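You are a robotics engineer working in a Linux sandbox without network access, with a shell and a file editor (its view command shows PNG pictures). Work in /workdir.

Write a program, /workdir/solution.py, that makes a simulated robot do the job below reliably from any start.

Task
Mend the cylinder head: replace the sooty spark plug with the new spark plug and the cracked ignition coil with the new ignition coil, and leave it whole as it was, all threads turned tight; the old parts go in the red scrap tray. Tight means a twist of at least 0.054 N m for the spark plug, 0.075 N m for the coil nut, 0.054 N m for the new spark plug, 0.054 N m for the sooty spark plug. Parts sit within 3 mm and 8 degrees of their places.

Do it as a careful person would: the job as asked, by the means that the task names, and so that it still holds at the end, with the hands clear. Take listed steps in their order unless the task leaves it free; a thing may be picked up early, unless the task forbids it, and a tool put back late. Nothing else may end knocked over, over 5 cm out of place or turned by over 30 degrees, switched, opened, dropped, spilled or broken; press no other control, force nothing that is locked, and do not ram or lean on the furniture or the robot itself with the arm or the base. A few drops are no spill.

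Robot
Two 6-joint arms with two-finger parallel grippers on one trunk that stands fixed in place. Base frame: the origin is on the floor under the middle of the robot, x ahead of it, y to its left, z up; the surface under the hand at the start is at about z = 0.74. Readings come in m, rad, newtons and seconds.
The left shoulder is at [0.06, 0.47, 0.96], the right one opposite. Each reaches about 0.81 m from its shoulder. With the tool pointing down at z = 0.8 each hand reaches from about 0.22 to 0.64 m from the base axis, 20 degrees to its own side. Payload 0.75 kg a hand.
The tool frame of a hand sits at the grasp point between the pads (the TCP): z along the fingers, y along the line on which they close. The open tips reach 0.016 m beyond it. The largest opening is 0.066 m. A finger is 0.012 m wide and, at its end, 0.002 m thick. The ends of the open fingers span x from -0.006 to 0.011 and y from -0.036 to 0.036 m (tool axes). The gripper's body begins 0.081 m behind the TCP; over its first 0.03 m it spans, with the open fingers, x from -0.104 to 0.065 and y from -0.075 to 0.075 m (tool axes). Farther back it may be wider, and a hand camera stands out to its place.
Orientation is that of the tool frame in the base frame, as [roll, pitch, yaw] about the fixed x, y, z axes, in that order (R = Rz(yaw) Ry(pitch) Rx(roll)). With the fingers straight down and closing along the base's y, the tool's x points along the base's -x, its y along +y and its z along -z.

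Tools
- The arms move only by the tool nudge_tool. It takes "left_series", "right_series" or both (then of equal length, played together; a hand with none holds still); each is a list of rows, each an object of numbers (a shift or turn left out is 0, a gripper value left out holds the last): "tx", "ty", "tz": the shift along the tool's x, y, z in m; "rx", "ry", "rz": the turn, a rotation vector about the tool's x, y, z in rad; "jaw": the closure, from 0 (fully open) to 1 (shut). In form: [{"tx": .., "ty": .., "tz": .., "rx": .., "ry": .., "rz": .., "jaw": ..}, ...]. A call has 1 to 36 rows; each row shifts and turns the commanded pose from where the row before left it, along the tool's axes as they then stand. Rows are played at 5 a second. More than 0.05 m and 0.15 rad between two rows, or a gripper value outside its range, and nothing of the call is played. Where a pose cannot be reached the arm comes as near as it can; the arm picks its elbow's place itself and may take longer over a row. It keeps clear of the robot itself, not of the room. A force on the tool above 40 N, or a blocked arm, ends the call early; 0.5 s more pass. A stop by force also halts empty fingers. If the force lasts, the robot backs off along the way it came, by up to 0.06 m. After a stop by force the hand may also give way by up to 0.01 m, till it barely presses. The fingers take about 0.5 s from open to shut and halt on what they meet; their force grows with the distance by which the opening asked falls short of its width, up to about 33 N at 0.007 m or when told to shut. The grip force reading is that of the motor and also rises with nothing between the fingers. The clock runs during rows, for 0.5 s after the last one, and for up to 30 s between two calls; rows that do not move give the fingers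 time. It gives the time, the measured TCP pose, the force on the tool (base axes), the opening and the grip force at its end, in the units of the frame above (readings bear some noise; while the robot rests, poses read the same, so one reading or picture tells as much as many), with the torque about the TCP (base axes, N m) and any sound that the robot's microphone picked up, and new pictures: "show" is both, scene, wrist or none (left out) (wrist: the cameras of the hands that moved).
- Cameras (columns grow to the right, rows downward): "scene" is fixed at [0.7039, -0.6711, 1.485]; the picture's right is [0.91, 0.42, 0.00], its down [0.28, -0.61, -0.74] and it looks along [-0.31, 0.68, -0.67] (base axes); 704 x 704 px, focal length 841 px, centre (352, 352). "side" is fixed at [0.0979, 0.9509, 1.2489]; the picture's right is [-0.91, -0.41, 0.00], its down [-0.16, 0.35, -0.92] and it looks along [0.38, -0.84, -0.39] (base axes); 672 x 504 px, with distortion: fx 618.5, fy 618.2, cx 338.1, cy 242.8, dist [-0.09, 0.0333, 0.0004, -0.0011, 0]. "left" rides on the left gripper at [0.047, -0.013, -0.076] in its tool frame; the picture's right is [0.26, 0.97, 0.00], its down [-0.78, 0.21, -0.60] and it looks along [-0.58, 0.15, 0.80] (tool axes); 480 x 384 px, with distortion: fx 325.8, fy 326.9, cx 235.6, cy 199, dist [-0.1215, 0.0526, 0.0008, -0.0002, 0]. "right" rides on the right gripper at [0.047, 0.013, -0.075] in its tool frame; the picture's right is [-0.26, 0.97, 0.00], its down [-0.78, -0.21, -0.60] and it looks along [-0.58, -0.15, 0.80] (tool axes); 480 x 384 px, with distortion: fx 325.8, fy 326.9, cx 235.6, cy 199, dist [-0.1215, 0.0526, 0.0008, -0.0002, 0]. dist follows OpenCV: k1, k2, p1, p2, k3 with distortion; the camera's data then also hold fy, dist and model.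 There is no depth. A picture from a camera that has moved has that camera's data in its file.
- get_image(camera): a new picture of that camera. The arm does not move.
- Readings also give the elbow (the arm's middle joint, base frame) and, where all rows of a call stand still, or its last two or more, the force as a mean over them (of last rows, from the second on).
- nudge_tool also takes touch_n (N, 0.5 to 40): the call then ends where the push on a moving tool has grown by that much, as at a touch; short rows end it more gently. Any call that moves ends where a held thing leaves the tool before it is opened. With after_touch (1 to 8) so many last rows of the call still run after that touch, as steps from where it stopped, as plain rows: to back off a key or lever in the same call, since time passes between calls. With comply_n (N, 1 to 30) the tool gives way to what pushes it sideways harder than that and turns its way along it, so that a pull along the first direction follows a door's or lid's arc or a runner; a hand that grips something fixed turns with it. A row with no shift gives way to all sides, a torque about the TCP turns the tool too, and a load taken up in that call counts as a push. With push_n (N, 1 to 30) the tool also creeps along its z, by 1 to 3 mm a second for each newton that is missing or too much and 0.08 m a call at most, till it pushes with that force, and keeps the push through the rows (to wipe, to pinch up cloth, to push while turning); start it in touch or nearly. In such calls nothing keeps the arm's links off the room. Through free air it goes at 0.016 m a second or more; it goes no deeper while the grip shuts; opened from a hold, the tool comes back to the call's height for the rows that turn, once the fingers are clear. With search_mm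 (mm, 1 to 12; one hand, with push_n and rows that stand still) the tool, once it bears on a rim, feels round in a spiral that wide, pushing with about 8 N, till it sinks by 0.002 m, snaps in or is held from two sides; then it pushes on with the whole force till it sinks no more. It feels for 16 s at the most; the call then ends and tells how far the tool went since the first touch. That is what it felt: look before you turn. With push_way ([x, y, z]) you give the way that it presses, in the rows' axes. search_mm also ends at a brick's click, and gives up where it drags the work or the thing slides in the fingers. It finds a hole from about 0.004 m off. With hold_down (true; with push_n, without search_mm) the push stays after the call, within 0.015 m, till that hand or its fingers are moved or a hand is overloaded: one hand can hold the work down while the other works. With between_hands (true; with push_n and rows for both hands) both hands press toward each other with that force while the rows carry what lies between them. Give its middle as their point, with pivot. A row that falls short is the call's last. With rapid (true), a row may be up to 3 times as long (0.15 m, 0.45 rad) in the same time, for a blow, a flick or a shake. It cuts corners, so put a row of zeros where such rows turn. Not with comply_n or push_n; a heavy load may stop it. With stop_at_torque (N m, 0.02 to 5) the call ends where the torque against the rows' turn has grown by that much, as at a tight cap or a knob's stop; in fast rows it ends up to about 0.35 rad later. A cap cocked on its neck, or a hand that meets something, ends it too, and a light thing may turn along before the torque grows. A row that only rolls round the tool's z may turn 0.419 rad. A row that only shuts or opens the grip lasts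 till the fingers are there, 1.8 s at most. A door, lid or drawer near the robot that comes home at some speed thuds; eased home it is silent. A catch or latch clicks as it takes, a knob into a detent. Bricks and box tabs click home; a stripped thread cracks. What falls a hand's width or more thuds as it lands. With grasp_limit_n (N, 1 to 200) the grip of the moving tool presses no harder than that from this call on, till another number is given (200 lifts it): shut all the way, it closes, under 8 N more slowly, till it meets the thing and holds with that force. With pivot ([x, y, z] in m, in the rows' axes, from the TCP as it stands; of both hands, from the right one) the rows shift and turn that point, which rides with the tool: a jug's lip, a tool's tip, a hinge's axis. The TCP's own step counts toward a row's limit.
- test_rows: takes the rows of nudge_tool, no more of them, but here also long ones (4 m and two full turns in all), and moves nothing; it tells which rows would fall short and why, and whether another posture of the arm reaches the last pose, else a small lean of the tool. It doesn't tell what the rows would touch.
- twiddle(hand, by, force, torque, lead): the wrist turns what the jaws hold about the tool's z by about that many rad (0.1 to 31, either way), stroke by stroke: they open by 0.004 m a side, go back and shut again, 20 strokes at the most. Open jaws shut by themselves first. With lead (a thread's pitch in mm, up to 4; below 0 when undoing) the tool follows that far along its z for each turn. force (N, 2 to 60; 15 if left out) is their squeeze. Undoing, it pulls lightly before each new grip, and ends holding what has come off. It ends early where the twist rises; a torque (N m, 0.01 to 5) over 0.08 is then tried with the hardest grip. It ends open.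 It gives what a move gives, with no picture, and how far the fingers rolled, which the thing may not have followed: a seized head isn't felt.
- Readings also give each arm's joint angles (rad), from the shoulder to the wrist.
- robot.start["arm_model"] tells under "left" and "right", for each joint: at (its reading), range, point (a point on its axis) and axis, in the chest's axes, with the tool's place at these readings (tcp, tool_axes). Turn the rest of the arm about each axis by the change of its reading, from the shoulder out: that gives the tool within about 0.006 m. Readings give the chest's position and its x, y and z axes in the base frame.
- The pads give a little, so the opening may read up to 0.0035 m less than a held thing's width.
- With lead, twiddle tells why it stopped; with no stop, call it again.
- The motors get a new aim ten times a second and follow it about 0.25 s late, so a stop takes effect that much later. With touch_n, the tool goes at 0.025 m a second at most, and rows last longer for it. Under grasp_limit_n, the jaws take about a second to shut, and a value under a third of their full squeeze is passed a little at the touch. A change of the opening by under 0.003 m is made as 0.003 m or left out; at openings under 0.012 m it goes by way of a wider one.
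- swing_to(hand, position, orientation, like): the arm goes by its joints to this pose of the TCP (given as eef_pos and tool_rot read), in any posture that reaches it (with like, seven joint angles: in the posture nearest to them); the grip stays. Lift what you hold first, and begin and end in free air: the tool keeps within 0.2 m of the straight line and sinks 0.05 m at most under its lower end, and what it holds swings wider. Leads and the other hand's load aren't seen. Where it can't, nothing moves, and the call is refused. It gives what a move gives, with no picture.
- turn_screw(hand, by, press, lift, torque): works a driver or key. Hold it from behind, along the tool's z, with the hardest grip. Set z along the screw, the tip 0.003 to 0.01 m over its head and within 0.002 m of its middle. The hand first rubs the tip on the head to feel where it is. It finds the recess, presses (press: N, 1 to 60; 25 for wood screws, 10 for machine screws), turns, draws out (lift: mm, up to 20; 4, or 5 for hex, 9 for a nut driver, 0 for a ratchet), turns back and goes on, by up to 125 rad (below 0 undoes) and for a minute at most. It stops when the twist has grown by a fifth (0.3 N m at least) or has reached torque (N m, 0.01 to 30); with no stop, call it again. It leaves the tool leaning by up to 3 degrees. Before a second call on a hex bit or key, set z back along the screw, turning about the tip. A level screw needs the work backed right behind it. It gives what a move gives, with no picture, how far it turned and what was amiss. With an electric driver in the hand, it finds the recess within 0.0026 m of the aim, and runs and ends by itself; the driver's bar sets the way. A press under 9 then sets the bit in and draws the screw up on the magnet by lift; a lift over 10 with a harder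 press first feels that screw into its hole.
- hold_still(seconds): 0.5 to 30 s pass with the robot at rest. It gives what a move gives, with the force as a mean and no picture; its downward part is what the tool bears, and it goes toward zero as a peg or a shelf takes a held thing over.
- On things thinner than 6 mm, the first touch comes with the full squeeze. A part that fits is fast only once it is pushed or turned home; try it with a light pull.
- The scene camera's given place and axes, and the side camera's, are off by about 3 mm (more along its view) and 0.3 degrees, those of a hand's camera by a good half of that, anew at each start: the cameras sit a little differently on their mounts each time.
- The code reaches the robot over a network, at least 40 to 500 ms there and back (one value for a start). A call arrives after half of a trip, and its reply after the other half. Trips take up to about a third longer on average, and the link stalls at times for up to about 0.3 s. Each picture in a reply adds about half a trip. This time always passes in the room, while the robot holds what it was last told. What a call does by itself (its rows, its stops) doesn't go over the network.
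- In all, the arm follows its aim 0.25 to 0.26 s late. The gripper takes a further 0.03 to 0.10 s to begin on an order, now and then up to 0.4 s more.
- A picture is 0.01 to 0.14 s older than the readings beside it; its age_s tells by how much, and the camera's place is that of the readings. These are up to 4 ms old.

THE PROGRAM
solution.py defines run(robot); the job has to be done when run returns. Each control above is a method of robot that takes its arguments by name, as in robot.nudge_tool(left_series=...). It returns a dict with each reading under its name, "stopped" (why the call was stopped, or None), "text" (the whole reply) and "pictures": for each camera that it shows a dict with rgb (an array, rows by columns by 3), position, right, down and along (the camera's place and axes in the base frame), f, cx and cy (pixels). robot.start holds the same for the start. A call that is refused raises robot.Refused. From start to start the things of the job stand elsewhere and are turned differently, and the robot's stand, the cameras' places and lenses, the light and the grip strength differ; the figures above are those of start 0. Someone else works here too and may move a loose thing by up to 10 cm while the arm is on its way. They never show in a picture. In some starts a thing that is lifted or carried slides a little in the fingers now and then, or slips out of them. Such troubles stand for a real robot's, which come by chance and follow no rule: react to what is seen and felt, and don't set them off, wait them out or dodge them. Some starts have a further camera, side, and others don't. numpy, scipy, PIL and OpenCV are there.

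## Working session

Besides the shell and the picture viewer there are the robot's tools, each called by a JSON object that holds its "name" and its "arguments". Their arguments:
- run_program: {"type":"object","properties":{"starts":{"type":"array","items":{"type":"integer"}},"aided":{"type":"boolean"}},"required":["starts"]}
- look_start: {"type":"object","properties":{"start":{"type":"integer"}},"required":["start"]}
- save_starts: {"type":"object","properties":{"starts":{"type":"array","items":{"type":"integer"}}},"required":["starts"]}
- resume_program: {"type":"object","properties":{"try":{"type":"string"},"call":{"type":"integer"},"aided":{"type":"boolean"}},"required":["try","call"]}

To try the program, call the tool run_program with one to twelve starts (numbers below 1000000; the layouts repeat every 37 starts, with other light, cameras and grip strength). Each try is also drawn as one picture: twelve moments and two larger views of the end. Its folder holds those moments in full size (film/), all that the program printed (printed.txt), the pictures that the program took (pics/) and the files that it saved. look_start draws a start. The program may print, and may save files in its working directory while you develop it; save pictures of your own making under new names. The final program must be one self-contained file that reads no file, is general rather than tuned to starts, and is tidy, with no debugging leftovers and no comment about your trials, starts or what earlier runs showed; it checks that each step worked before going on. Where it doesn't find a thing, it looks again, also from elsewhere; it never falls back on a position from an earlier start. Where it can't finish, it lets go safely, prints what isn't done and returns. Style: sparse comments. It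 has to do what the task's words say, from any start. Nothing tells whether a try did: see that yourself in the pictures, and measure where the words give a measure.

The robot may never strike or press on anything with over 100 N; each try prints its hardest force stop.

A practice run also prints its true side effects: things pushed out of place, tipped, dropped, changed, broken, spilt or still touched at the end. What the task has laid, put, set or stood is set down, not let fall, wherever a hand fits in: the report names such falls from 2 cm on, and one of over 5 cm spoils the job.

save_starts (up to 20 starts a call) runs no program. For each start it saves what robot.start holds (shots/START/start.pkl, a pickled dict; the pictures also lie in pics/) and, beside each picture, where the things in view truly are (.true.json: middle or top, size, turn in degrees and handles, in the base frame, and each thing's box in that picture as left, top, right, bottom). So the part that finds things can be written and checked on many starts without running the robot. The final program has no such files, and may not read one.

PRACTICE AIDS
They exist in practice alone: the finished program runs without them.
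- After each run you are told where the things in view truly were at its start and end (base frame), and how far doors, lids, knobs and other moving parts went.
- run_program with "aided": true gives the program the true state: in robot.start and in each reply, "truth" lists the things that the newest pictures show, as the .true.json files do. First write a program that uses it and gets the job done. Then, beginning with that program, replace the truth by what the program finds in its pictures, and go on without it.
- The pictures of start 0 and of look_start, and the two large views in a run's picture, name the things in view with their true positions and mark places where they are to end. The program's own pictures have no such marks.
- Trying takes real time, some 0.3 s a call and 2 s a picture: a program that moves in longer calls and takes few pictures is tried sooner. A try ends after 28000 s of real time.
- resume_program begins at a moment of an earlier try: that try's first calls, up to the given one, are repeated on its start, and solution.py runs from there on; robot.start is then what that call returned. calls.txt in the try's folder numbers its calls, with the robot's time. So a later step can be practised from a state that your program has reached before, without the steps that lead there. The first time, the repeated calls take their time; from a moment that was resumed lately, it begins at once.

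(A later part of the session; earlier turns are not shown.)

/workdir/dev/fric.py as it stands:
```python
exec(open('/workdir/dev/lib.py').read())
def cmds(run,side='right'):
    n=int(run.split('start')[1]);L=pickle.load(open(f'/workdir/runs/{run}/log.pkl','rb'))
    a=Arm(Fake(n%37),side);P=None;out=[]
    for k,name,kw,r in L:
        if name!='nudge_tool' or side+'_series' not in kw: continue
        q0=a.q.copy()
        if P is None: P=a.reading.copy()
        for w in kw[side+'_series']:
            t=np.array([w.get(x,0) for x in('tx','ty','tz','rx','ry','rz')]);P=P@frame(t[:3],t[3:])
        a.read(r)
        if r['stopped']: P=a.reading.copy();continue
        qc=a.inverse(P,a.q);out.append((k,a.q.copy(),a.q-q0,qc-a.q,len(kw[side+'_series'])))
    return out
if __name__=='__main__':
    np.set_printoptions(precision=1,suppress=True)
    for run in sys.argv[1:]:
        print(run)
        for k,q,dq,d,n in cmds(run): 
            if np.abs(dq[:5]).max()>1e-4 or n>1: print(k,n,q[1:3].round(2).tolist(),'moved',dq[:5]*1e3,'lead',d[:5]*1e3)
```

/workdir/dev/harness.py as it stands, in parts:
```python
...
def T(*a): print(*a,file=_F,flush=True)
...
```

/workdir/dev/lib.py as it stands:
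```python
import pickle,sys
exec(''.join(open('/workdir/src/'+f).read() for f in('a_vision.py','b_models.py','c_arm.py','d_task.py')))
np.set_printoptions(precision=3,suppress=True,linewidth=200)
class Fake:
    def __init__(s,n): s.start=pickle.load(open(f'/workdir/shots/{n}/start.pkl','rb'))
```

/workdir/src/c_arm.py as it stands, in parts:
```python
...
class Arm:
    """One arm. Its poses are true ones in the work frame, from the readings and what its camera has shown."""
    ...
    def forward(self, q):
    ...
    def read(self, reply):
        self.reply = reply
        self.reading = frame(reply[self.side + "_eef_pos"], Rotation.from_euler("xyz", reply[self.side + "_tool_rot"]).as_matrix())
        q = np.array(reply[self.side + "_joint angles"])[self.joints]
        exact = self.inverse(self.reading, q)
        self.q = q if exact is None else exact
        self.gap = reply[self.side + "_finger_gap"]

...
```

```bash
cd /workdir; sed -n '/CHECKPOINT e/,/CHECKPOINT f/p' runs/012_start8/trace.txt | cut -c1-170; echo; sed -n '/CHECKPOINT e/,$p' runs/012_start23/trace.txt | cut -c1-190 | grep -v "^  File\|~~"
```

```text
CHECKPOINT e 100
#101 275s R undo_plug  6r g40.1 F[-2 -5 -1] T-0.01
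    at [-33.1  -2.5 196.2] miss [-13.1   7.5  -3.8] 1.4
    fit52 n954 q0.72 d [-0.  -0.1  0.1 -0.1 -0.1 -0. ]
#102 279s R reach_for  10r g19.9 F[1 0 1] T-0.03
    at [ -1.3  -0.5 149.4] miss [-1.3 -0.5  0.4] 0.3
    fit52 n612 q0.67 d [ 0.  -0.3  0.2 -0.   0.   0.2]
    trim miss [-1.3 -0.3 26.2] 0.1
#103 281s R reach_for  4r g19.9 F[0 1 2] T-0.01
    at [ -0.7   0.3 127. ] miss [-0.7  0.3 -0. ] 0.2
#104 282s R reach_for  3r g19.9 F[-1  1  0] T-0.04
    at [  0.5   0.  122.6] miss [ 0.5  0.  -0.4] 0.1
#105 283s R reach_for  2r g19.9 F[-2 -3 -1] T-0.01
#106 284s R reach_for  2r g19.9 F[ 0 -1  0] T-0.02
    trim miss [-0.1  0.3 -3.9] 0.1
#107 286s R undo_plug  4r g8.9 F[-1 -2  6] T-0.07 z119.8 r-0.29 SSP<0,0,94 y-74 t0>
#108 288s R undo_plug  6r g8.9 F[-2 -4 10] T-0.01 z120.2 r-2.61 SSP<0,0,95 y59 t0>
#109 295s R strokes  28r g9.1 F[-2 -3  4] T-0.01 z120.2 r-2.61 SSP<0,0,96 y-3 t0>
#110 296s R undo_plug  1r g18.0 F[-1 -1  1] T0.04
#111 297s R undo_plug  2r g18.0 F[ 2  4 -2] T-0.04
    at [  0.2  -1.  120. ] miss [ 0.2 -1.  -4.2] 0.6
#112 304s R strokes  28r g8.9 F[-1  0  0] T-0.01 z123.6 r-2.60 SSP<0,0,97 y-64 t0>
#113 305s R undo_plug  1r g8.9 F[0 1 0] T0.0 SSP<0,0,97 y-63 t0>
#114 307s R lifts  4r g9.1 F[ -1  -1 -17] T0.04 SSP<0,0,97 y-61 t0>
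    at [ -2.6  -0.9 123.9] miss [-0.1 -0.3 -6.1] 0.5
#115 308s R lifts  1r g9.1 F[1 0 0] T0.01
#116 309s R undo_plug  1r g18.0 F[-2 -3 -1] T0.0
#117 310s R undo_plug  2r g18.0 F[ 2  4 -1] T0.02
    at [  0.3  -0.  123.2] miss [ 0.3 -0.  -1.9] 0.2
#118 317s R strokes  28r g8.9 F[0 3 0] T0.01 z125.1 r-2.61 SSP<0,0,98 y-124 t0>
#119 318s R undo_plug  1r g8.9 F[0 3 0] T-0.03
#120 320s R lifts  4r g8.9 F[  1   1 -16] T0.01
    at [ -0.8  -0.3 125.1] miss [-0.7  0.1 -6.5] 0.8
#121 320s R lifts  1r g8.9 F[2 1 0] T-0.01
#122 322s R undo_plug  1r g18.0 F[0 1 0] T-0.04
#123 323s R undo_plug  2r g18.0 F[ 2  4 -1] T0.04
    at [  0.2  -0.1 125.3] miss [ 0.2 -0.1 -0.6] 0.2
#124 330s R strokes  28r g9.1 F[0 0 0] T0.01 z127.9 r-2.61 SSP<0,0,99 y174 t0>
#125 331s R undo_plug  1r g9.1 F[0 0 0] T0.02
#126 332s R lifts  4r g9.1 F[  1   1 -17] T0.06
    at [ -0.2  -0.4 128. ] miss [-0.6 -0.4 -6.3] 0.1
#127 333s R lifts  1r g9.1 F[2 3 1] T0.0
#128 334s R undo_plug  1r g18.0 F[ 1  2 -2] T-0.02
#129 335s R undo_plug  2r g18.0 F[-1 -2  1] T0.01
    at [  1.    0.2 127.7] miss [1.  0.2 0.9] 0.2
#130 342s R strokes  28r g8.9 F[-1  0  2] T0.0 z126.8 r-2.61 SSP<0,0,100 y112 t0>
#131 343s R undo_plug  1r g8.9 F[-1 -2  2] T-0.02
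#132 345s R lifts  4r g8.9 F[  0   0 -22] T-0.01
    at [ -0.3  -0.1 127.2] miss [-0.6 -0.4 -6. ] 0.4
#133 346s R lifts  1r g8.9 F[ 0  0 -6] T0.0
#134 347s R undo_plug  1r g18.0 F[-2 -3 -1] T0.01
#135 348s R undo_plug  2r g18.0 F[3 3 0] T-0.04
    at [  1.    0.6 127.1] miss [ 1.   0.6 -0.5] 0.2
#136 355s R strokes  28r g9.1 F[2 3 0] T0.02 z126.8 r-2.62 SSP<0,0,101 y48 t0>
#137 356s R undo_plug  1r g9.1 F[2 2 0] T0.02
#138 357s R lifts  4r g9.1 F[-1  0 -2] T0.01 SSP<1,1,108 y48 t0>
    at [  1.1   0.9 133.8] miss [0.7 1.  0.4] 0.2
#139 359s R undo_plug  4r g9.1 F[ 0  0 -2] T0.0 SSP<0,0,131 y48 t1>
    at [  1.    0.7 156.4] miss [-0.2 -0.2 -2.4] 0.3
#140 360s R undo_plug  3r g9.1 F[ 2  2 -2] T-0.02 SSP<0,0,161 y48 t1>
    at [  0.8   0.5 186.5] miss [-0.1 -0.2  0.1] 0.2
#141 362s R undo_plug  7r g9.1 F[1 4 0] T0.04 z190.6 r-0.01 SSP<2,2,162 y-102 t1>
CHECKPOINT f 141

CHECKPOINT e 116
#117 301s R undo_plug  8r g40.0 F[-3 -3 -1] T0.06
    at [-20.2  -9.3 198.2] miss [-0.2  0.7 -1.8] 0.5
    fit52 n955 q0.66 d [-0.1  0.   0.2 -0.  -0.1  0. ]
#118 304s R reach_for  8r g19.9 F[1 1 1] T-0.01
    at [ -1.3   1.  150.7] miss [-1.3  1.   1.7] 0.1
    fit52 n653 q0.63 d [-0.1  0.1  0.3  0.1  0.1  0.2]
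#119 306s R reach_for  2r g19.9 F[0 1 1] T0.02
#120 307s R reach_for  2r g19.9 F[-2 -2  1] T0.0
    trim miss [-0.4  0.6 25.9] 0.1
#121 308s R reach_for  4r g19.9 F[-1 -1  0] T0.0
    at [  0.9  -0.2 128.2] miss [ 0.9 -0.2  1.2] 0.2
#122 309s R reach_for  3r g19.9 F[0 1 0] T0.0
    at [  0.8  -0.7 123. ] miss [ 0.8 -0.7  0. ] 0.2
#123 310s R reach_for  2r g19.9 F[2 2 1] T0.0
#124 312s R reach_for  2r g19.9 F[0 0 1] T0.01
#125 313s R reach_for  2r g19.9 F[0 0 0] T0.0
    trim miss [ 1.2  0.4 -3.1] 0.7
#126 314s R undo_plug  4r g9.0 F[1 0 4] T-0.09 z120.6 r-0.28 SSP<0,0,94 y-75 t0>
#127 316s R undo_plug  6r g9.0 F[-2 -1  6] T0.0 z120.9 r-2.60 SSP<0,0,95 y58 t0>
#128 319s R strokes  28r g16.0 F[-2 -2  4] T0.08 z121.2 r-0.12 stopped in row 9 (right hand): the arm was blocked (hand on something outside); the comman SSP<0,0,95 y152 t0>
Traceback (most recent call last):
<run_path>.Trouble: the plug could not be turned
```

```bash
cd /workdir; cat > /tmp/a.py <<'E'
import sys;args=sys.argv[1:];sys.argv=sys.argv[:1];__name__='x'
exec(open('/workdir/dev/fric.py').read())
np.set_printoptions(precision=1,suppress=True)
run=args[0];L={l[0]:l for l in pickle.load(open(f'/workdir/runs/{run}/log.pkl','rb'))}
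C=cmds(run);prev=None
for k,q,dq,d,n in C:
    c=q+d
    if int(args[1])<=k<=int(args[2]): print(k,n,'dcmd',(c-prev)[:5]*1e3,'moved',dq[:5]*1e3,'lead',d[:5]*1e3,L[k][3]['right_eef_pos'][2],L[k][3]['time_s'])
    prev=c
E
python3 /tmp/a.py 012_start8 101 124; python3 /tmp/a.py 012_start23 118 127;  python3 /tmp/a.py 012_start10 19 34; python3 - <<'E'
import pickle
L=pickle.load(open('/workdir/runs/012_start8/log.pkl','rb'))
for n in (104,105,106): print(L[n-1][2])
E
```

```text
101 6 dcmd [ -52.3  228.1 -187.3   19.3  -24.4] moved [ -27.8  231.8 -183.2   24.5  -23.6] lead [ -2.6  10.2 -13.4   6.4  -0.8] 0.9365 275.4
102 10 dcmd [-42.2 113.2 -29.3 -11.1 -80.9] moved [-41.9 107.5 -34.7 -13.2 -83.6] lead [-2.9 15.9 -8.   8.5  1.9] 0.89 278.6
103 4 dcmd [ -1.9  25.7  28.3   2.5 -53.5] moved [ -0.3  26.5  27.4  -0.1 -51.9] lead [-4.5 15.1 -7.  11.1  0.4] 0.8677 280.6
104 3 dcmd [ -2.1   3.8   6.7   2.6 -11.9] moved [-3.5  6.9  2.3  4.2 -9.2] lead [-3.1 12.  -2.7  9.4 -2.3] 0.8633 282.0
105 2 dcmd [ 3.   0.  -0.1 -1.6  7.5] moved [ 0.3  1.6  9.  -2.1 -1.6] lead [ -0.5  10.4 -11.8   9.9   6.9] 0.8598 283.1
106 2 dcmd [  1.    0.   -0.    0.5 -16.5] moved [  0.5   0.1  -0.1   3.1 -11. ] lead [ -0.1  10.4 -11.8   7.3   1.3] 0.8598 284.2
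107 4 dcmd [ 0.1 -0.   0.1 -0.2 -0.1] moved [-0.5  2.  -3.8  0.9  3.3] lead [ 0.5  8.3 -7.9  6.1 -2.1] 0.8598 285.9
108 6 dcmd [ 0.  -0.9  1.8 -0.2 -2.3] moved [ 0.9 -1.   0.4 -2.5  1.8] lead [-0.4  8.3 -6.5  8.4 -6.1] 0.8602 287.9
109 28 dcmd [-0.  0. -0.  0.  0.] moved [-2.4  1.5 -2.8  2.  -3.3] lead [ 2.   6.8 -3.7  6.3 -2.8] 0.8602 295.0
110 1 dcmd [ 0.  0. -0. -0.  0.] moved [ 0.   1.  -1.5  0.2  0.5] lead [ 2.   5.7 -2.1  6.2 -3.3] 0.8601 296.1
111 2 dcmd [  2.2 -30.4   3.6  -3.7  16.3] moved [-0.1 -0.7 -0.6  0.1 11.5] lead [  4.3 -24.    2.    2.3   1.4] 0.8606 297.2
112 28 dcmd [ 0.  0. -0. -0.  0.] moved [ 6.7 -9.2  6.8 -6.9  1.6] lead [ -2.3 -14.8  -4.8   9.2  -0.2] 0.8636 304.2
113 1 dcmd [-0.  0. -0.  0.  0.] moved [ 0.1 -0.3  0.5  0.  -0.2] lead [ -2.5 -14.5  -5.3   9.1   0.1] 0.8636 305.1
114 4 dcmd [ -0.3  -7.4 -22.6  -0.1  17.7] moved [ -0.2   4.4 -11.3   0.1  15. ] lead [ -2.6 -26.4 -16.6   8.9   2.8] 0.8645 306.6
115 1 dcmd [-0.1 26.3  4.9  5.6 -1.3] moved [-1.5 -0.7  1.7  3.6 -3. ] lead [ -1.2   0.7 -13.4  10.9   4.5] 0.8644 307.6
116 1 dcmd [ 0. -0.  0. -0. -0.] moved [-0.1 -0.3 -0.2  3.9  0.6] lead [ -1.2   0.9 -13.2   7.    3.9] 0.8646 309.0
117 2 dcmd [ -5.3 -19.9  13.5  -4.5 -21.4] moved [ -3.9  -0.3   3.4  -1.7 -16. ] lead [ -2.6 -18.6  -3.1   4.2  -1.5] 0.8638 310.1
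118 28 dcmd [ 0.  0. -0. -0.  0.] moved [ 0.4 -5.2  5.1 -0.3 -2.2] lead [ -3.  -13.4  -8.3   4.5   0.7] 0.8651 317.0
119 1 dcmd [-0.  0. -0.  0.  0.] moved [-0.1 -0.4  0.5  0.  -0. ] lead [ -2.9 -13.   -8.7   4.5   0.8] 0.8652 317.9
120 4 dcmd [ -0.3  -8.7 -19.1  -0.1  21.6] moved [ 1.   1.7 -5.   0.5  7.7] lead [ -4.1 -23.5 -22.9   3.9  14.7] 0.8657 319.5
121 1 dcmd [  1.4  23.3  11.5  10.6 -13.3] moved [-0.8  2.3 -3.9  1.9  2.8] lead [-1.9 -2.4 -7.5 12.6 -1.5] 0.8656 320.4
122 1 dcmd [ 0. -0.  0. -0. -0.] moved [-1.1 -1.4  2.6  5.9 -3.3] lead [ -0.9  -1.1 -10.1   6.7   1.8] 0.8656 321.6
123 2 dcmd [  1.9 -15.5   6.3 -10.9  -6.1] moved [ 0.6  0.2 -1.4 -8.  -0.2] lead [  0.4 -16.7  -2.4   3.9  -4.2] 0.8659 322.8
124 28 dcmd [ 0.  0. -0. -0.  0.] moved [ 0.9 -5.5  3.4 -3.2 -3.1] lead [ -0.5 -11.2  -5.8   7.   -1.1] 0.8679 329.7
118 8 dcmd [ -4.9 119.7 -34.6  -8.1 -83.6] moved [ -3.8 117.5 -49.7  -7.2 -72. ] lead [-4.6  9.3  2.3  6.2 -4.5] 0.8913 304.1
119 2 dcmd [-4.1  0.   0.1  1.7 -2.7] moved [-2.1  3.  -1.   3.9 -2.8] lead [-6.6  6.3  3.3  3.9 -4.3] 0.89 305.6
120 2 dcmd [-1.9  0.   0.  -2.5  1.6] moved [ 0.   0.2  0.3 -4.  -0.6] lead [-8.4  6.2  3.   5.4 -2.1] 0.8898 306.6
121 4 dcmd [ -1.3  21.1  35.6   1.5 -57.9] moved [ -3.   23.6  27.4   1.2 -48. ] lead [ -6.7   3.7  11.2   5.7 -12. ] 0.869 308.0
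122 3 dcmd [  1.7   1.6  14.8  -0.3 -18.3] moved [  0.6   1.5  15.1  -3.  -19.6] lead [ -5.6   3.8  11.    8.4 -10.7] 0.8638 309.4
123 2 dcmd [ 1.  -0.  -0.   2.5  5.6] moved [-0.2  0.5  8.4  1.1 -3.9] lead [-4.4  3.2  2.5  9.8 -1.2] 0.8611 310.5
124 2 dcmd [  1.3   0.   -0.    1.4 -17.3] moved [  0.2   0.1   0.8   1.1 -18.8] lead [-3.3  3.2  1.7 10.2  0.3] 0.8608 311.5
125 2 dcmd [ 1.1 -0.   0.   0.  11. ] moved [-0.3 -0.6  1.8  2.1  2.6] lead [-1.9  3.7 -0.1  8.2  8.6] 0.8606 312.6
126 4 dcmd [ 0.   0.  -0.  -0.3 -0. ] moved [ 1.6  1.  -1.9 -0.3  3.3] lead [-3.4  2.7  1.8  8.2  5.3] 0.8606 314.2
127 6 dcmd [ 0.  -0.1  0.2 -0.1 -1.6] moved [-0.8 -1.1  1.1  1.7  4.5] lead [-2.6  3.6  1.   6.4 -0.8] 0.8609 316.0
19 9 dcmd [ -73.2  411.   -10.4    1.4 -372.2] moved [ -75.2  391.4  -23.4    3.2 -365.6] lead [-4.2  9.6  2.5  1.1 -1.1] 0.9203 52.6
20 2 dcmd [ 6.   0.   0.1 -2.5 -9.7] moved [-0.6  5.3  1.9 -1.2 -7.1] lead [ 2.4  4.4  0.7 -0.2 -3.8] 0.9179 54.4
21 2 dcmd [ 3.9 -0.   0.  -1.3 -6.8] moved [ 4.8  1.2 -0.2 -2.4 -2.8] lead [ 1.5  3.1  0.9  0.9 -7.8] 0.9175 55.6
22 3 dcmd [ -2.9  24.1  29.4   0.8 -46.2] moved [ -0.1  21.8  22.8   0.2 -49.6] lead [-1.3  5.5  7.4  1.5 -4.4] 0.9036 57.0
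23 3 dcmd [-3.   9.1  4.5  0.8 -9.3] moved [-0.7  9.8  3.   1.6 -7. ] lead [-3.6  4.8  8.9  0.7 -6.7] 0.8993 58.4
24 5 dcmd [ 0.1 -0.   0.1 -0.5 -0.1] moved [-1.4  0.4  0.2  1.6 -0.9] lead [-2.   4.3  8.8 -1.3 -5.8] 0.8991 60.5
25 36 dcmd [ 0.  0. -0. -0.  0.] moved [-1.2  2.   5.  -1.3 -2. ] lead [-0.8  2.3  3.9  0.  -3.8] 0.8971 73.9
26 1 dcmd [ 0.  0. -0. -0.  0.] moved [-0.3 -0.   0.   1.   0.3] lead [-0.5  2.4  3.8 -1.  -4.1] 0.8971 75.2
27 2 dcmd [  2.3 -16.8 -11.3  -1.8  11. ] moved [ 0.2  0.5 -1.4 -2.1  7.8] lead [  1.7 -14.9  -6.1  -0.6  -0.9] 0.8973 76.5
28 2 dcmd [  2.1  -0.1  -0.1   0.6 -15.6] moved [  4.7  -0.8  -2.1   0.1 -12.3] lead [ -0.9 -14.2  -4.1  -0.2  -4.2] 0.8981 77.8
29 2 dcmd [-5.7  0.1 -0.   0.  10.9] moved [-1.8  0.2 -0.7 -0.9  2.3] lead [ -4.8 -14.4  -3.5   0.8   4.4] 0.8982 79.0
30 36 dcmd [ 0.  0. -0.  0.  0.] moved [-0.2 -5.4 -3.7  4.8  2.2] lead [-4.6 -9.   0.2 -4.   2.3] 0.9011 92.0
31 1 dcmd [-0.  0.  0.  0. -0.] moved [-2.4  1.2 -2.  -1.8  4.4] lead [ -2.2 -10.1   2.2  -2.2  -2.1] 0.9012 93.3
32 2 dcmd [ 2.6 -2.9  9.7 -3.9  8.7] moved [-0.1 -0.5  2.6 -4.2  4. ] lead [  0.4 -12.6   9.3  -1.8   2.6] 0.9007 94.5
33 2 dcmd [ 1.9 -0.   0.   4.  -2.8] moved [ 1.3 -0.5  1.4  3.1  0.2] lead [  1.1 -12.1   7.9  -0.9  -0.4] 0.9005 95.7
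34 36 dcmd [ 0.  0. -0. -0.  0.] moved [-2.1 -4.2  3.5 -0.8  2.6] lead [ 3.1 -7.9  4.3 -0.1 -3.1] 0.9011 108.3
{'right_series': [{'tx': -6.661886802677985e-05, 'ty': -0.0003319771179214892, 'tz': 0.001991787578573323, 'rx': -0.001214089267985035, 'ry': -0.0007243150306576833, 'rz': 0.00034863000562968216}, {'tx': -6.543530877467507e-05, 'ty': -0.0003343046804602512, 'tz': 0.001991338915895202, 'rx': -0.0012140446249414428, 'ry': -0.0007243947170009481, 'rz': 0.0003489407211764913}, {}], 'rapid': False, 'show': 'none'}
{'right_series': [{'tx': 0.0014715647613639804, 'ty': 0.001291331241670024, 'tz': -2.490195995374922e-05, 'rx': 0.0015596052585619478, 'ry': 0.007431556120882305, 'rz': 0.003718075781681963}, {}], 'rapid': False}
{'right_series': [{'tx': -0.0033032383364639817, 'ty': 0.0006211331748127713, 'tz': -7.639476983012372e-06, 'rx': -0.000519393540557077, 'ry': -0.016520460635312435, 'rz': 0.0019929629518597126}, {}], 'rapid': False}
```

```bash
cd /workdir; sed -n '/CHECKPOINT g/,$p' runs/012_start8/trace.txt | cut -c1-175 | grep -v "R reach_for\|fit12\|    at .* 0\.[0-3]$" | head -230
```

```text
CHECKPOINT g 155
#156 399s R   6r g66.0 F[-3 -3  0] T-0.01
    at [-26.2  -7.5 167.3] miss [-6.2  2.5 -2.7] 0.7
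    fit48 n866 q0.75 d [-0.2  0.  -0.1 -0.1 -0.1  0. ]
#157 402s R   12r g66.0 F[-3 -4 -1] T0.04
    at [  0.9   1.6 170.2] miss [0.9 1.6 0.2] 0.4
    fit48 n577 q0.71 d [-0.3 -0.2  0.1 -0.2  0.1 -0.1]
#158 406s R fetch_spare  11r g66.0 F[0 0 1] T-0.01
    footprint [  37.1 -147.     0. ] -25 1.00
    trim miss [ 0.8  0.8 27.5] 0.2
    trim miss [ 0.6 -1.6 -0.9] 0.5
#165 419s R fetch_spare  1r g8.9 F[1 1 4] T0.01 NSP<51,-115,41 y-118 t1> NIC<17,-172,38 y-118 t0> SB<35,-147,14 y-118 t0>
#166 422s R fetch_spare  8r g8.6 F[ 1  0 -3] T0.01 NSP<50,-116,65 y-121 t1> NIC<16,-173,38 y-117 t0> SB<34,-148,14 y-117 t0>
    at [  50.9 -116.2  105.3] miss [-1.1  0.  -3.8] 0.7
    fit4 n76 q0.19 d [ 1.7  0.3 -0.   0.2 -1.5 -0. ]
#167 427s R   21r g8.6 F[1 0 0] T0.04 NSP<5,0,112 y-70 t2>
    at [  4.7  -0.6 152.1] miss [ 3.5 -0.1  3.2] 0.9
    fit48 n455 q0.75 d [0.  0.  0.2 0.  0.  0.2]
    fit4 n76 q0.21 d [ 0.4 -0.4  0.3  0.  -1.6 -0. ]
in hand [ 0.2  1.7 63.9] [ 0.1 -0.4]
#168 429s R   3r g9.1 F[1 2 7] T-0.01 NSP<0,0,100 y-74 t0>
#169 430s R   4r g9.1 F[2 3 6] T0.01
    at [  0.4   0.3 140.2] miss [-0.7  0.8  4.3] 0.4
    fit48 n403 q0.76 d [ 0.1 -0.2 -0.1 -0.   0.   0. ]
#170 432s R   2r g9.1 F[3 3 2] T-0.02
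#171 433s R   2r g9.1 F[5 9 3] T-0.01
#172 434s R   2r g9.1 F[ 6 11  2] T-0.05
    trim miss [-1.   0.7  4.4] 0.5
CHECKPOINT plugover 172
#173 436s R   12r touch=5 g9.1 F[2 1 3] T0.03 stopped in row 4 (right hand): the force on the tool changed by as much as was asked; the 
    at [  0.4   0.4 140.3] miss [-0.8  1.  18.4] 0.6
plug at [-0.3  1.4 76.4]
    fit48 n406 q0.76 d [ 0.1 -0.1  0.   0.   0.   0.1]
#174 438s R   3r g9.1 F[-2 -2 12] T0.01
#175 440s R   7r g9.1 F[-3 -5  9] T0.01 z140.2 r2.62 NSP<0,0,100 y136 t0>
plug at [ 2.3 -0.7 75.7]
#176 441s R lifts  4r g9.1 F[  3   3 -19] T0.04
    at [ -0.6  -1.1 140.3] miss [-0.6 -0.6 -6.3] 0.5
#177 442s R lifts  1r g9.1 F[2 3 0] T0.01
#178 444s R   1r g18.0 F[0 0 1] T0.0
#179 445s R   2r g18.0 F[-3 -4  0] T-0.03
    at [ -1.5  -0.1 138.4] miss [-1.5 -0.1 -1.8] 0.4
#180 452s R strokes  28r stop_=0.08 g8.9 F[-1  0  1] T0.02 z137.0 r2.61 NSP<0,0,99 y-164 t0>
lag 0.041781868666082474
#181 453s R   1r g17.8 F[-2 -2  0] T0.01
#182 454s R   2r g17.8 F[3 6 0] T-0.01
    at [  0.2  -1.4 134.2] miss [ 0.2 -1.4 -5. ] 0.5
#183 461s R strokes  28r stop_=0.08 g9.1 F[ 2  3 -3] T0.0 z135.0 r2.61 NSP<0,0,98 y-100 t0>
lag 0.06900821133983603
#184 462s R   1r g18.0 F[ 1  1 -2] T0.03 NSP<0,0,98 y-101 t0>
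#185 463s R   2r g18.0 F[2 3 0] T-0.01
#186 470s R strokes  28r stop_=0.08 g4.8 F[2 1 0] T0.03 z142.0 r2.61 NSP<0,0,97 y-41 t0>
lag 0.06342204757135272
#187 471s R   1r g17.8 F[ 0  0 -2] T-0.01
#188 472s R   2r g17.8 F[0 0 1] T0.0
#189 479s R strokes  28r stop_=0.08 g8.9 F[-1 -3  4] T-0.01 z130.6 r2.61 NSP<0,0,96 y21 t0>
lag 0.05442094306543677
#190 480s R   1r g18.0 F[-1 -2  0] T-0.02
#191 481s R   2r g18.0 F[ 0  2 -3] T0.01
    at [  0.4  -1.1 132. ] miss [ 0.4 -1.1 -4.2] 0.4
#192 488s R strokes  28r stop_=0.08 g9.1 F[ 3  4 -9] T0.0 z135.4 r2.61 NSP<0,0,95 y83 t0>
lag 0.05573885104480203
#193 490s R   1r g18.0 F[ 2  2 -1] T0.03 NSP<0,0,95 y82 t0>
#194 491s R   2r g18.0 F[ 4  5 -1] T0.01
    at [ -1.9  -0.8 133.2] miss [-1.9 -0.8 -2. ] 0.4
#195 498s R strokes  28r stop_=0.08 g0.0 F[1 1 1] T0.0 z134.8 r2.04 stopped in row 28 (right hand): the held thing left the tool; the commanded pose is now th NSP<0,0,94 y-71 
#196 499s R   3r g0.0 F[-1 -2 -1] T0.02 z134.7 r2.05
lag 0.059579314858774754
#197 500s R   3r g0.0 F[-1 -1 -1] T0.02 z134.8 r2.07
lag 0.08927399474675399
#198 502s R   3r g0.0 F[1 2 1] T-0.01 z134.3 r2.09
lag 0.052202358593964236
#199 503s R   3r g0.0 F[-2 -2  0] T0.01 z134.3 r2.12
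lag 0.025894672940453178
#200 504s R   1r g18.0 F[0 2 1] T-0.02
#201 506s R   3r g18.0 F[ 0  0 -2] T0.02
    at [-10.5   4.8 180.3] miss [-0.  -1.3 -3.5] 0.8
#202 508s R   6r g18.0 F[-1  0 -2] T-0.03 z184.7 r0.01
CHECKPOINT h 202
#203 511s R fetch_spare  13r g65.8 F[0 0 2] T-0.06
    at [  25.7 -171.1  138.7] miss [1.1 0.3 2.4] 0.7
    fit8 n293 q0.92 d [ 0.1 -1.3 -1.   0.3  0.1  0.3]
    fit8 n360 q0.91 d [-0.2 -0.2  0.6  0.1  0.1 -0.1]
    trim miss [-0.   0.8 27.8] 0.3
    at [  24.4 -172.1   70.1] miss [0.6 1.1 0.4] 0.4
    at [  23.5 -173.5   65.4] miss [-0.3 -0.3 -0.3] 0.4
    trim miss [-0.3 -0.3 -0.3] 0.4
#207 518s R fetch_spare  1r g29.3 F[0 1 6] T0.01 NIC<16,-174,38 y-117 t0>
#208 520s R fetch_spare  8r g29.3 F[ 0  0 -4] T-0.01 NIC<14,-176,76 y-117 t1> SB<33,-150,14 y-117 t0>
    at [  21.4 -175.5  102.2] miss [-2.  -1.8 -2.8] 0.7
    fit5 n298 q0.73 d [-0.9  0.6 -0.   0.1 -1.1 -0.3]
#209 524s R   15r g29.3 F[0 0 1] T-0.02 NIC<-3,-3,183 y-89 t1>
    at [  2.9   0.3 209. ] miss [ 1.6 -0.8  5.6] 0.4
    fit52 n521 q0.79 d [-0.1 -0.  -0.  -0.   0.  -0. ]
    fit5 n297 q0.75 d [ 0.1 -0.   0.1  0.2  0.1 -0.1]
in hand [ 1.7 -0.1 -6.8] [-1.3  0.4]
#210 526s R   3r g29.3 F[0 1 0] T-0.02 NIC<-7,-2,167 y-89 t0>
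    at [  0.    1.4 193.2] miss [-1.4  0.2 -4.1] 0.5
#211 528s R   3r g29.3 F[3 5 0] T0.0 NIC<-5,-3,164 y-89 t0>
    fit52 n524 q0.78 d [ 0.1 -0.2  0.2 -0.1  0.   0. ]
    trim miss [-0.1 -0.1 -2.8] 0.3
CHECKPOINT coilover 211
#212 531s R   7r touch=8 g29.3 F[0 0 1] T0.02 NIC<-5,-3,145 y-89 t0>
    at [  1.1   0.9 170.6] miss [-0.4 -0.3 -1.6] 0.4
    fit52 n529 q0.75 d [-0.3 -0.1 -0.1 -0.   0.1  0. ]
#213 533s R   2r g29.3 F[0 0 0] T0.01 NIC<-5,-2,144 y-89 t0>
#214 534s R   2r g29.3 F[2 2 1] T0.01 NIC<-5,-3,141 y-89 t0>
#215 535s R   2r g29.3 F[-2 -3  1] T0.03 NIC<-4,-2,141 y-89 t0>
    trim miss [ 0.8  0.5 -5.3] 0.1
#216 536s R   3r g29.3 F[1 1 0] T0.02 NIC<-4,-2,140 y-89 t0>
coil at [  0.8   0.5 173.2]
#217 538s R   5r g29.3 F[ 0 -1  2] T0.02 NIC<-5,-2,132 y-89 t0>
coil at [  0.3   0.1 164.8]
#218 539s R   3r g29.3 F[-4 -4  4] T-0.03
coil at [  0.3   0.1 164.7]
#219 541s R   4r g29.3 F[-2 -3 10] T0.0 NIC<-4,-2,132 y-89 t0>
coil at [  0.5   0.3 164.4]
#220 542s R   4r g29.3 F[-2 -4 17] T0.02 NIC<-4,-2,131 y-89 t0>
    at [  2.3   1.8 157.5] miss [0.9 0.6 4.2] 0.5
coil at [  0.8   0.5 164.2]
#221 544s R   1r g29.3 F[-2 -3 -2] T0.04 NIC<-4,-2,133 y-89 t0>
#222 545s R   1r g46.3 F[1 1 0] T0.0 NIC<-5,-3,132 y-88 t0>
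#223 546s R   4r g46.3 F[ 2  2 -1] T0.0
    fit57 n787 q0.73 d [-0.1 -0.1  0.4  0.1  0.1  0.1]
CHECKPOINT i 223
#224 550s R   12r g50.4 F[-1  0  2] T-0.01
    at [ -65.6 -257.2  101.8] miss [-0.6  0.3  2.8] 0.8
    fit3 n84 q0.71 d [-1.8  0.4  0.3 -0.  -0.   0. ]
    fit3 n126 q0.64 d [-0.1  0.   0.7 -0.  -0.  -0. ]
    trim miss [ 0.6  1.3 22.9] 0.3
    at [ -64.5 -258.1   17.9] miss [-1.3 -0.1 -1.1] 0.4
    trim miss [ 0.5  1.2 -1.7] 0.7
#231 560s R   1r g15.4 F[0 0 1] T0.01 CN<-64,-257,5 y103 t0>
#232 562s R   4r g15.4 F[ 0  0 -4] T0.0 CN<-67,-259,32 y103 t1>
    at [ -66.4 -259.    44.5] miss [-2.  -1.1 -2.9] 0.5
    fit3 n144 q0.53 d [ 1.7 -0.3  1.7 -0.  -0.6  0. ]
#233 566s R   16r g14.9 F[0 1 1] T-0.01 CN<-27,-25,169 y154 t2>
    at [-28.1 -25.  180.3] miss [ 2.6 -3.1 -1.4] 0.9
    fit57 n688 q0.69 d [-0.2  0.4  0.4  0.3  0.2  0.2]
    fit3 n144 q0.64 d [-0.  -0.2  1.4 -0.1  1.1  0. ]
in hand [ 0.3  0.4 14.3] [ 1.  -0.1]
#234 569s R   6r g14.9 F[-3 -3 -1] T0.03 CN<-29,-22,161 y177 t0>
    at [-29.4 -22.6 173. ] miss [ 1.  -0.9 -0.2] 0.4
#235 570s R   3r g14.9 F[0 0 0] T0.0 CN<-30,-21,157 y177 t0>
    fit57 n756 q0.65 d [-0.  -0.1  0.3 -0.1 -0.  -0.1]
#236 572s R   2r g14.9 F[0 2 2] T0.02 CN<-30,-22,157 y177 t0>
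#237 573s R   2r g14.9 F[1 1 1] T0.0 CN<-31,-20,156 y177 t0>
#238 574s R   2r g14.9 F[-1 -1  0] T0.0 CN<-31,-20,155 y177 t0>
    trim miss [-1.3  0.9 -2.6] 0.1
CHECKPOINT nutover 238
#239 576s R   8r touch=5 g14.6 F[-2 -1 -4] T-0.03 stopped in row 5 (right hand): the force on the tool changed by as much as was asked; the  CN<-31,-22,153 y174 t0>
nut at [-31.7 -22.1 150.6]
#240 577s R   3r g14.6 F[0 0 9] T0.0 CN<-31,-21,153 y174 t0>
#241 579s R   2r g14.6 F[-1 -2  7] T0.02 z165.3 r0.71 CN<-31,-22,153 y127 t0>
nut at [-31.7 -21.4 150.6]
#242 581s R   1r g18.7 F[-2 -2  0] T0.02 CN<-31,-22,153 y126 t0>
#243 582s R   2r g18.7 F[3 5 0] T0.02
    at [-32.1 -21.9 161.3] miss [-1.1  0.1 -5.1] 0.5
#244 583s R   2r g18.7 F[ 1  3 -1] T-0.02
#245 584s R   2r g18.7 F[2 3 0] T0.01
#246 585s R   2r g18.7 F[ 2  2 -1] T0.01
    trim miss [ 0.1 -0.8  1.5] 0.4
#247 597s R strokes  36r stop_=0.1 g15.1 F[ 0  5 -1] T0.04 z163.0 r0.70 CN<-31,-22,152 y-44 t0>
#248 598s R   1r g19.2 F[ 1  3 -1] T0.03
#249 599s R   2r g19.2 F[0 0 0] T0.0
    trim miss [ 0.5 -0.2  7. ] 0.1
#250 612s R strokes  36r stop_=0.1 g13.9 F[0 0 0] T0.03 z168.5 r0.71 CN<-31,-22,152 y100 t0>
#251 613s R   1r g18.7 F[2 2 0] T-0.03
#252 614s R   2r g18.7 F[0 0 1] T0.02
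#253 616s R   2r g19.0 F[ 0 -1  0] T0.02
#254 617s R   2r g18.7 F[-2 -2  1] T-0.01
#255 618s R   2r g18.7 F[-1 -1  0] T-0.02
    trim miss [-0.8  0.1 -0.1] 0.3
#256 630s R strokes  36r stop_=0.1 g15.6 F[-1 -2  4] T0.01 z158.7 r0.70 NIC<-5,-2,132 y-91 t0> CN<-31,-22,151 y-85 t0>
#257 632s R   1r g18.7 F[-2 -2  1] T0.03 NIC<-5,-3,132 y-89 t1> CN<-31,-22,151 y-86 t0>
#258 633s R   2r g18.7 F[ 1  2 -1] T-0.01 NIC<-5,-3,132 y-88 t0>
    at [-32.  -22.8 159. ] miss [-1.  -0.8 -3.6] 0.6
#259 634s R   2r g18.7 F[ 1  2 -1] T-0.02
#260 635s R   2r g18.7 F[2 4 0] T0.02
#261 636s R   2r g18.7 F[ 0  2 -1] T0.01
    trim miss [ 0.9 -0.1  0.8] 0.1
#262 648s R strokes  36r stop_=0.1 g15.1 F[0 2 0] T0.01 z162.7 r0.71 CN<-31,-22,150 y88 t0>
#263 649s R   1r g19.2 F[ 1  3 -1] T0.01
#264 650s R   2r g19.2 F[1 2 1] T-0.01
    trim miss [0.1 0.3 1.9] 0.3
#265 662s R strokes  36r stop_=0.1 g15.6 F[0 2 4] T-0.01 z160.4 r0.71 CN<-31,-22,150 y-130 t0>
#266 664s R   1r g18.7 F[0 1 0] T-0.02
#267 665s R   2r g18.7 F[-2 -4  0] T0.01
#268 666s R   2r g18.7 F[-3 -3  1] T-0.01 NIC<-5,-3,132 y-89 t0>
#269 667s R   2r g18.7 F[-2 -4  0] T0.04
    trim miss [ 0.2 -0.4 -1.3] 0.4
#270 679s R strokes  36r stop_=0.1 g14.9 F[-2 -2  4] T0.0 z158.7 r0.71 NIC<-5,-3,132 y-89 t1> CN<-31,-22,149 y29 t0>
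#271 681s R   1r g19.0 F[-1 -1  1] T0.03 NIC<-5,-3,132 y-90 t1>
#272 682s R   2r g19.0 F[3 4 2] T0.0
#273 683s R   2r g19.0 F[3 4 1] T-0.01 NIC<-5,-3,132 y-89 t1>
#274 684s R   2r g19.0 F[0 2 0] T-0.02 NIC<-5,-3,132 y-89 t0>
    trim miss [-0.5 -0.3 -1.5] 0.4
#275 696s R strokes  36r stop_=0.1 g15.8 F[2 4 0] T0.03 z159.0 r0.70 NIC<-4,-2,132 y-89 t0> CN<-31,-22,148 y-165 t0>
#276 697s R   1r g19.0 F[ 1  2 -1] T0.0 NIC<-5,-3,132 y-88 t0>
#277 699s R   2r g18.7 F[-1 -4  0] T-0.01
    trim miss [-0.4 -0.7 -0.7] 0.2
#278 710s R strokes  36r stop_=0.1 g12.0 F[1 0 2] T0.01 z161.1 r0.71 CN<-31,-22,148 y10 t0>
#279 712s R   1r g19.2 F[0 1 1] T0.06
#280 713s R   2r g19.2 F[1 2 1] T0.02
    trim miss [ 0.4  0.1 -0.4] 0.2
#281 718s R strokes  36r stop_=0.1 g18.7 F[-1 -2  0] T0.0 z157.7 r-0.07 stopped in row 16 (right hand): the torque grew by the amount asked; the commanded pose is NIC<-5,-2,13
#282 720s R   3r g18.7 F[-2 -2  1] T0.0 z157.8 r-0.04 NIC<-4,-2,132 y-88 t0>
lag -0.024685534984762413
#283 721s R   3r g18.5 F[0 1 2] T-0.02 z157.7 r-0.02 NIC<-4,-2,132 y-89 t0>
lag -0.026132982720928583
#284 722s R   3r g18.5 F[-2 -1  1] T0.0 z157.6 r-0.01
lag 0.011419466838158615
#285 724s R   1r g19.4 F[-1 -2  0] T-0.02 NIC<-5,-2,132 y-89 t0>
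#286 725s R   4r g19.4 F[ 1  0 -3] T0.02
    at [-32.9 -25.5 193.7] miss [-0.2 -0.  -3.7] 0.5
    fit60 n800 q0.77 d [ 0.2 -0.1  0.7 -0.1  0.2 -0.1]
```

```bash
cd /workdir; cat > dev/fric3.py <<'E'
import sys;args=sys.argv[1:];sys.argv=sys.argv[:1];__name__='x'
exec(open('/workdir/dev/fric.py').read())
import matplotlib
E
python3 -c "import matplotlib; print(matplotlib.__version__)"; cat > dev/fric3.py <<'E'
import sys;args=sys.argv[1:];sys.argv=sys.argv[:1];__name__='x'
exec(open('/workdir/dev/fric.py').read())
np.set_printoptions(precision=2,suppress=True)
def table(run,side='right'):
    L={l[0]:l for l in pickle.load(open(f'/workdir/runs/{run}/log.pkl','rb'))}
    a=Arm(Fake(int(run.split('start')[1])%37),side);out=[]
    for k,q,dq,d,n in cmds(run,side):
        r=L[k][3];J=a.forward(q)[1];F=r.get(side+'_mean force',r[side+'_wrist_force'])
        out.append(dict(k=k,q=q,dq=dq,d=d,n=n,tau=-J.T@np.r_[F,r[side+'_ft_torque']],J=J,rows=L[k][2][side+'_series'],F=F))
    return out
if args:
  for run in args:
    D=table(run);res=[]
    for j in range(6):
        x=np.array([(b['d'][j]-a['d'][j],b['tau'][j]-a['tau'][j]) for a,b in zip(D,D[1:]) if b['k']==a['k']+1 and np.abs(b['dq'][:5]).max()<.06])
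        kp=x[:,0]@x[:,1]/(x[:,0]@x[:,0]);res.append(f'{kp:.0f}(±{np.std(x[:,1]/kp-x[:,0])*1e3:.1f})')
    print(run,*res)
E
python3 dev/fric3.py 012_start8 012_start1 012_start23 012_start10
```

```text
012_start8 7(±54.9) 161(±15.8) 180(±6.4) 14(±10.3) 28(±18.2) 1(±28.7)
012_start1 27(±11.4) 139(±12.4) 129(±6.5) 6(±23.1) 50(±11.4) 3(±13.2)
012_start23 20(±15.7) 167(±11.4) 124(±9.1) 3(±39.5) 63(±9.1) 2(±17.0)
012_start10 15(±16.5) 166(±8.2) 100(±6.0) 21(±6.6) 81(±4.1) 1(±52.2)Traceback (most recent call last):
  File "<string>", line 1, in <module>
    import matplotlib; print(matplotlib.__version__)
    ^^^^^^^^^^^^^^^^^
ModuleNotFoundError: No module named 'matplotlib'
```

```bash
cd /workdir; cat > /tmp/a.py <<'E'
import sys;A=sys.argv[1:];sys.argv=sys.argv[:1]
exec(open('/workdir/dev/fric3.py').read())
np.set_printoptions(precision=0,suppress=True)
D=table(A[0])
for a,b in zip(D,D[1:]):
    if int(A[1])<=b['k']<=int(A[2]):
        dc=(b['q']+b['d']-a['q']-a['d'])*1e3
        print(b['k'],b['n'],' | '.join(f"{dc[j]:5.0f} {b['dq'][j]*1e3:5.0f} L{b['d'][j]*1e3:4.0f} t{b['tau'][j]:5.2f}" for j in (0,1,2,4)))
E
python3 /tmp/a.py 012_start8 101 141;python3 /tmp/a.py 012_start8 178 194
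```

```text
101 6   -52   -28 L  -3 t 0.05 |   228   232 L  10 t-0.65 |  -187  -183 L -13 t-1.45 |   -24   -24 L  -1 t-1.04
102 10   -42   -42 L  -3 t-0.04 |   113   107 L  16 t 0.59 |   -29   -35 L  -8 t 0.40 |   -81   -84 L   2 t 0.03
103 4    -2    -0 L  -5 t-0.10 |    26    27 L  15 t 0.95 |    28    27 L  -7 t 0.61 |   -53   -52 L   0 t 0.04
104 3    -2    -3 L  -3 t-0.52 |     4     7 L  12 t-0.08 |     7     2 L  -3 t-0.04 |   -12    -9 L  -2 t-0.05
105 2     3     0 L  -0 t 0.05 |     0     2 L  10 t-0.68 |    -0     9 L -12 t-1.07 |     8    -2 L   7 t-0.58
106 2     1     1 L  -0 t 0.13 |     0     0 L  10 t-0.11 |    -0    -0 L -12 t-0.24 |   -17   -11 L   1 t-0.23
107 4     0    -1 L   1 t 0.55 |    -0     2 L   8 t 3.06 |     0    -4 L  -8 t 1.05 |    -0     3 L  -2 t-0.66
108 6     0     1 L  -0 t 0.63 |    -1    -1 L   8 t 5.05 |     2     0 L  -6 t 1.73 |    -2     2 L  -6 t-0.93
109 28    -0    -2 L   2 t 0.28 |     0     2 L   7 t 1.82 |    -0    -3 L  -4 t 0.19 |     0    -3 L  -3 t-0.62
110 1     0     0 L   2 t 0.09 |     0     1 L   6 t 0.11 |    -0    -2 L  -2 t-0.43 |     0     1 L  -3 t-0.52
111 2     2    -0 L   4 t-0.34 |   -30    -1 L -24 t-0.28 |     4    -1 L   2 t 0.79 |    16    12 L   1 t 0.93
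112 28     0     7 L  -2 t-0.17 |     0    -9 L -15 t 0.00 |    -0     7 L  -5 t-0.08 |     0     2 L  -0 t 0.03
113 1    -0     0 L  -2 t 0.07 |     0    -0 L -15 t 0.23 |    -0     0 L  -5 t 0.32 |     0    -0 L   0 t 0.25
114 4    -0    -0 L  -3 t-0.25 |    -7     4 L -26 t-8.66 |   -23   -11 L -17 t-4.79 |    18    15 L   3 t-0.00
115 1    -0    -1 L  -1 t 0.31 |    26    -1 L   1 t 0.10 |     5     2 L -13 t 0.15 |    -1    -3 L   5 t 0.05
116 1     0    -0 L  -1 t 0.10 |    -0    -0 L   1 t-0.82 |     0    -0 L -13 t-1.04 |    -0     1 L   4 t-0.50
117 2    -5    -4 L  -3 t-0.29 |   -20    -0 L -19 t-0.11 |    13     3 L  -3 t 0.90 |   -21   -16 L  -1 t 0.83
118 28     0     0 L  -3 t-0.67 |     0    -5 L -13 t-0.02 |    -0     5 L  -8 t 0.50 |     0    -2 L   1 t 0.44
119 1    -0    -0 L  -3 t-0.26 |     0    -0 L -13 t 0.20 |    -0     0 L  -9 t 0.73 |     0    -0 L   1 t 0.51
120 4    -0     1 L  -4 t-0.47 |    -9     2 L -23 t-8.74 |   -19    -5 L -23 t-4.32 |    22     8 L  15 t 0.45
121 1     1    -1 L  -2 t 0.26 |    23     2 L  -2 t 0.28 |    12    -4 L  -7 t 0.55 |   -13     3 L  -2 t 0.28
122 1     0    -1 L  -1 t 0.11 |    -0    -1 L  -1 t-0.32 |     0     3 L -10 t-0.01 |    -0    -3 L   2 t 0.13
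123 2     2     1 L   0 t-0.32 |   -15     0 L -17 t-0.25 |     6    -1 L  -2 t 0.78 |    -6    -0 L  -4 t 0.79
124 28     0     1 L  -1 t 0.12 |     0    -6 L -11 t 0.13 |    -0     3 L  -6 t 0.03 |     0    -3 L  -1 t-0.01
125 1    -0    -0 L  -0 t-0.03 |     0     1 L -13 t 0.15 |    -0    -3 L  -3 t 0.07 |     0     3 L  -4 t 0.05
126 4    -0     0 L  -1 t-0.10 |    -9    -2 L -20 t-8.75 |   -25     1 L -29 t-4.33 |    27     3 L  19 t 0.47
127 1    -2    -1 L  -2 t-0.19 |    20     2 L  -2 t 0.50 |    18    -2 L  -9 t 0.86 |   -18     2 L  -0 t 0.44
128 1     0    -0 L  -1 t-0.11 |    -0     0 L  -2 t-0.27 |     0     1 L -10 t 0.27 |    -0    -2 L   1 t 0.36
129 2     2     1 L   0 t 0.23 |    11     0 L   9 t 0.36 |     6    -1 L  -3 t-0.18 |    -6    -3 L  -2 t-0.31
130 28    -0     1 L  -1 t-0.64 |     0     4 L   5 t 1.07 |    -0    -2 L  -1 t 0.53 |     0     3 L  -5 t-0.04
131 1     0     0 L  -1 t-0.14 |     0     0 L   5 t 0.95 |    -0    -1 L  -0 t 0.30 |     0     0 L  -5 t-0.19
132 4    -1     1 L  -3 t 0.03 |   -26     1 L -23 t-11.39 |   -28    -6 L -22 t-6.00 |    28    11 L  12 t 0.25
133 1    -0    -2 L  -1 t 0.01 |    23     1 L  -1 t-3.34 |    11    -1 L -11 t-1.89 |   -10    -0 L   1 t-0.09
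134 1     0     0 L  -1 t-0.21 |     0     1 L  -1 t-0.92 |    -0    -5 L  -5 t-1.10 |     0     3 L  -2 t-0.48
135 2     1     0 L  -1 t 0.16 |   -20    -1 L -21 t 0.52 |    17     6 L   6 t 1.23 |   -16    -9 L  -8 t 0.83
136 28    -0    -0 L  -0 t 0.02 |    -0    -5 L -16 t 0.15 |     0    12 L  -7 t 0.82 |    -0   -10 L   2 t 0.63
137 1    -0     0 L  -0 t-0.26 |     0    -0 L -15 t 0.39 |    -0     0 L  -7 t 1.08 |     0     0 L   2 t 0.71
138 4    -0     0 L  -1 t-0.16 |    -7    -0 L -23 t-0.98 |   -21   -25 L  -3 t-0.64 |    21    28 L  -6 t-0.05
139 4    -1    -0 L  -1 t 0.01 |   -22   -16 L -29 t-0.96 |   -44   -48 L   1 t-0.35 |    66    69 L  -8 t 0.21
140 3    -1     0 L  -3 t 0.28 |   -18   -20 L -28 t-1.05 |   -67   -66 L  -1 t-0.04 |    86    83 L  -6 t 0.53
141 7    -0    -1 L  -2 t-0.81 |     1    -7 L -19 t 0.04 |    -2     1 L  -5 t 0.84 |     2    -5 L   2 t 0.82
178 1     0     0 L  -0 t-0.02 |     0    -1 L  -1 t-0.01 |    -0     1 L   1 t 0.23 |     0     1 L  -2 t 0.27
179 2    -4    -2 L  -2 t-0.07 |    19     7 L  11 t-0.47 |   -14    -6 L  -7 t-1.30 |     6     4 L   0 t-0.90
180 28     0    -2 L   0 t-0.40 |     0     6 L   5 t 0.44 |    -0    -5 L  -2 t 0.08 |     0     0 L  -0 t-0.10
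181 1    -0     0 L   0 t-0.04 |     0    -0 L   5 t-0.23 |    -0     0 L  -2 t-0.51 |     0    -0 L  -0 t-0.29
182 2     3     1 L   2 t-0.45 |   -27    -3 L -20 t 0.44 |    15    12 L   1 t 1.59 |   -10   -11 L   2 t 1.17
183 28    -0    -1 L   3 t 0.11 |     0    -2 L -18 t-1.35 |    -0     4 L  -3 t 0.12 |     0    -2 L   3 t 0.80
184 1     0     0 L   2 t-0.21 |     0     0 L -18 t-1.74 |    -0    -1 L  -2 t-0.57 |     0     4 L  -1 t 0.39
185 2     1     0 L   3 t-0.00 |    -2    -1 L -18 t 0.16 |   -11    -5 L  -8 t 0.86 |     4     3 L   0 t 0.65
186 28    -0     3 L   0 t 0.48 |     0    -5 L -14 t 0.25 |    -0    -7 L  -1 t 0.62 |     0     3 L  -3 t 0.38
187 1     0    -0 L   0 t 0.11 |     0    -0 L -14 t-0.82 |    -0    -1 L  -0 t-0.26 |     0     2 L  -5 t 0.21
188 2    -4    -0 L  -4 t 0.08 |    32     1 L  17 t 0.60 |    15    19 L  -5 t 0.30 |    -9   -22 L   7 t-0.05
189 28     0    -5 L   2 t 0.52 |     0    15 L   2 t 1.98 |    -0   -10 L   4 t 0.38 |     0    13 L  -5 t-0.59
190 1    -0    -0 L   2 t-0.04 |    -0     0 L   2 t 0.36 |     0    -1 L   5 t-0.29 |    -0     1 L  -6 t-0.41
191 2     4     3 L   3 t-0.49 |   -27    -4 L -22 t-1.37 |   -11     1 L  -7 t-0.49 |    -3    -5 L  -4 t 0.22
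192 28    -0     3 L  -0 t 0.13 |     0    -5 L -17 t-4.34 |    -0    -1 L  -6 t-1.26 |     0    -7 L   3 t 1.02
193 1     0    -0 L   0 t-0.03 |     0     1 L -18 t-1.37 |    -0    -3 L  -3 t-0.29 |     0     3 L   1 t 0.36
194 2    -4     0 L  -4 t-0.11 |    -1    -1 L -18 t-0.17 |    15     9 L   3 t 1.28 |     5     5 L   0 t 1.19
```

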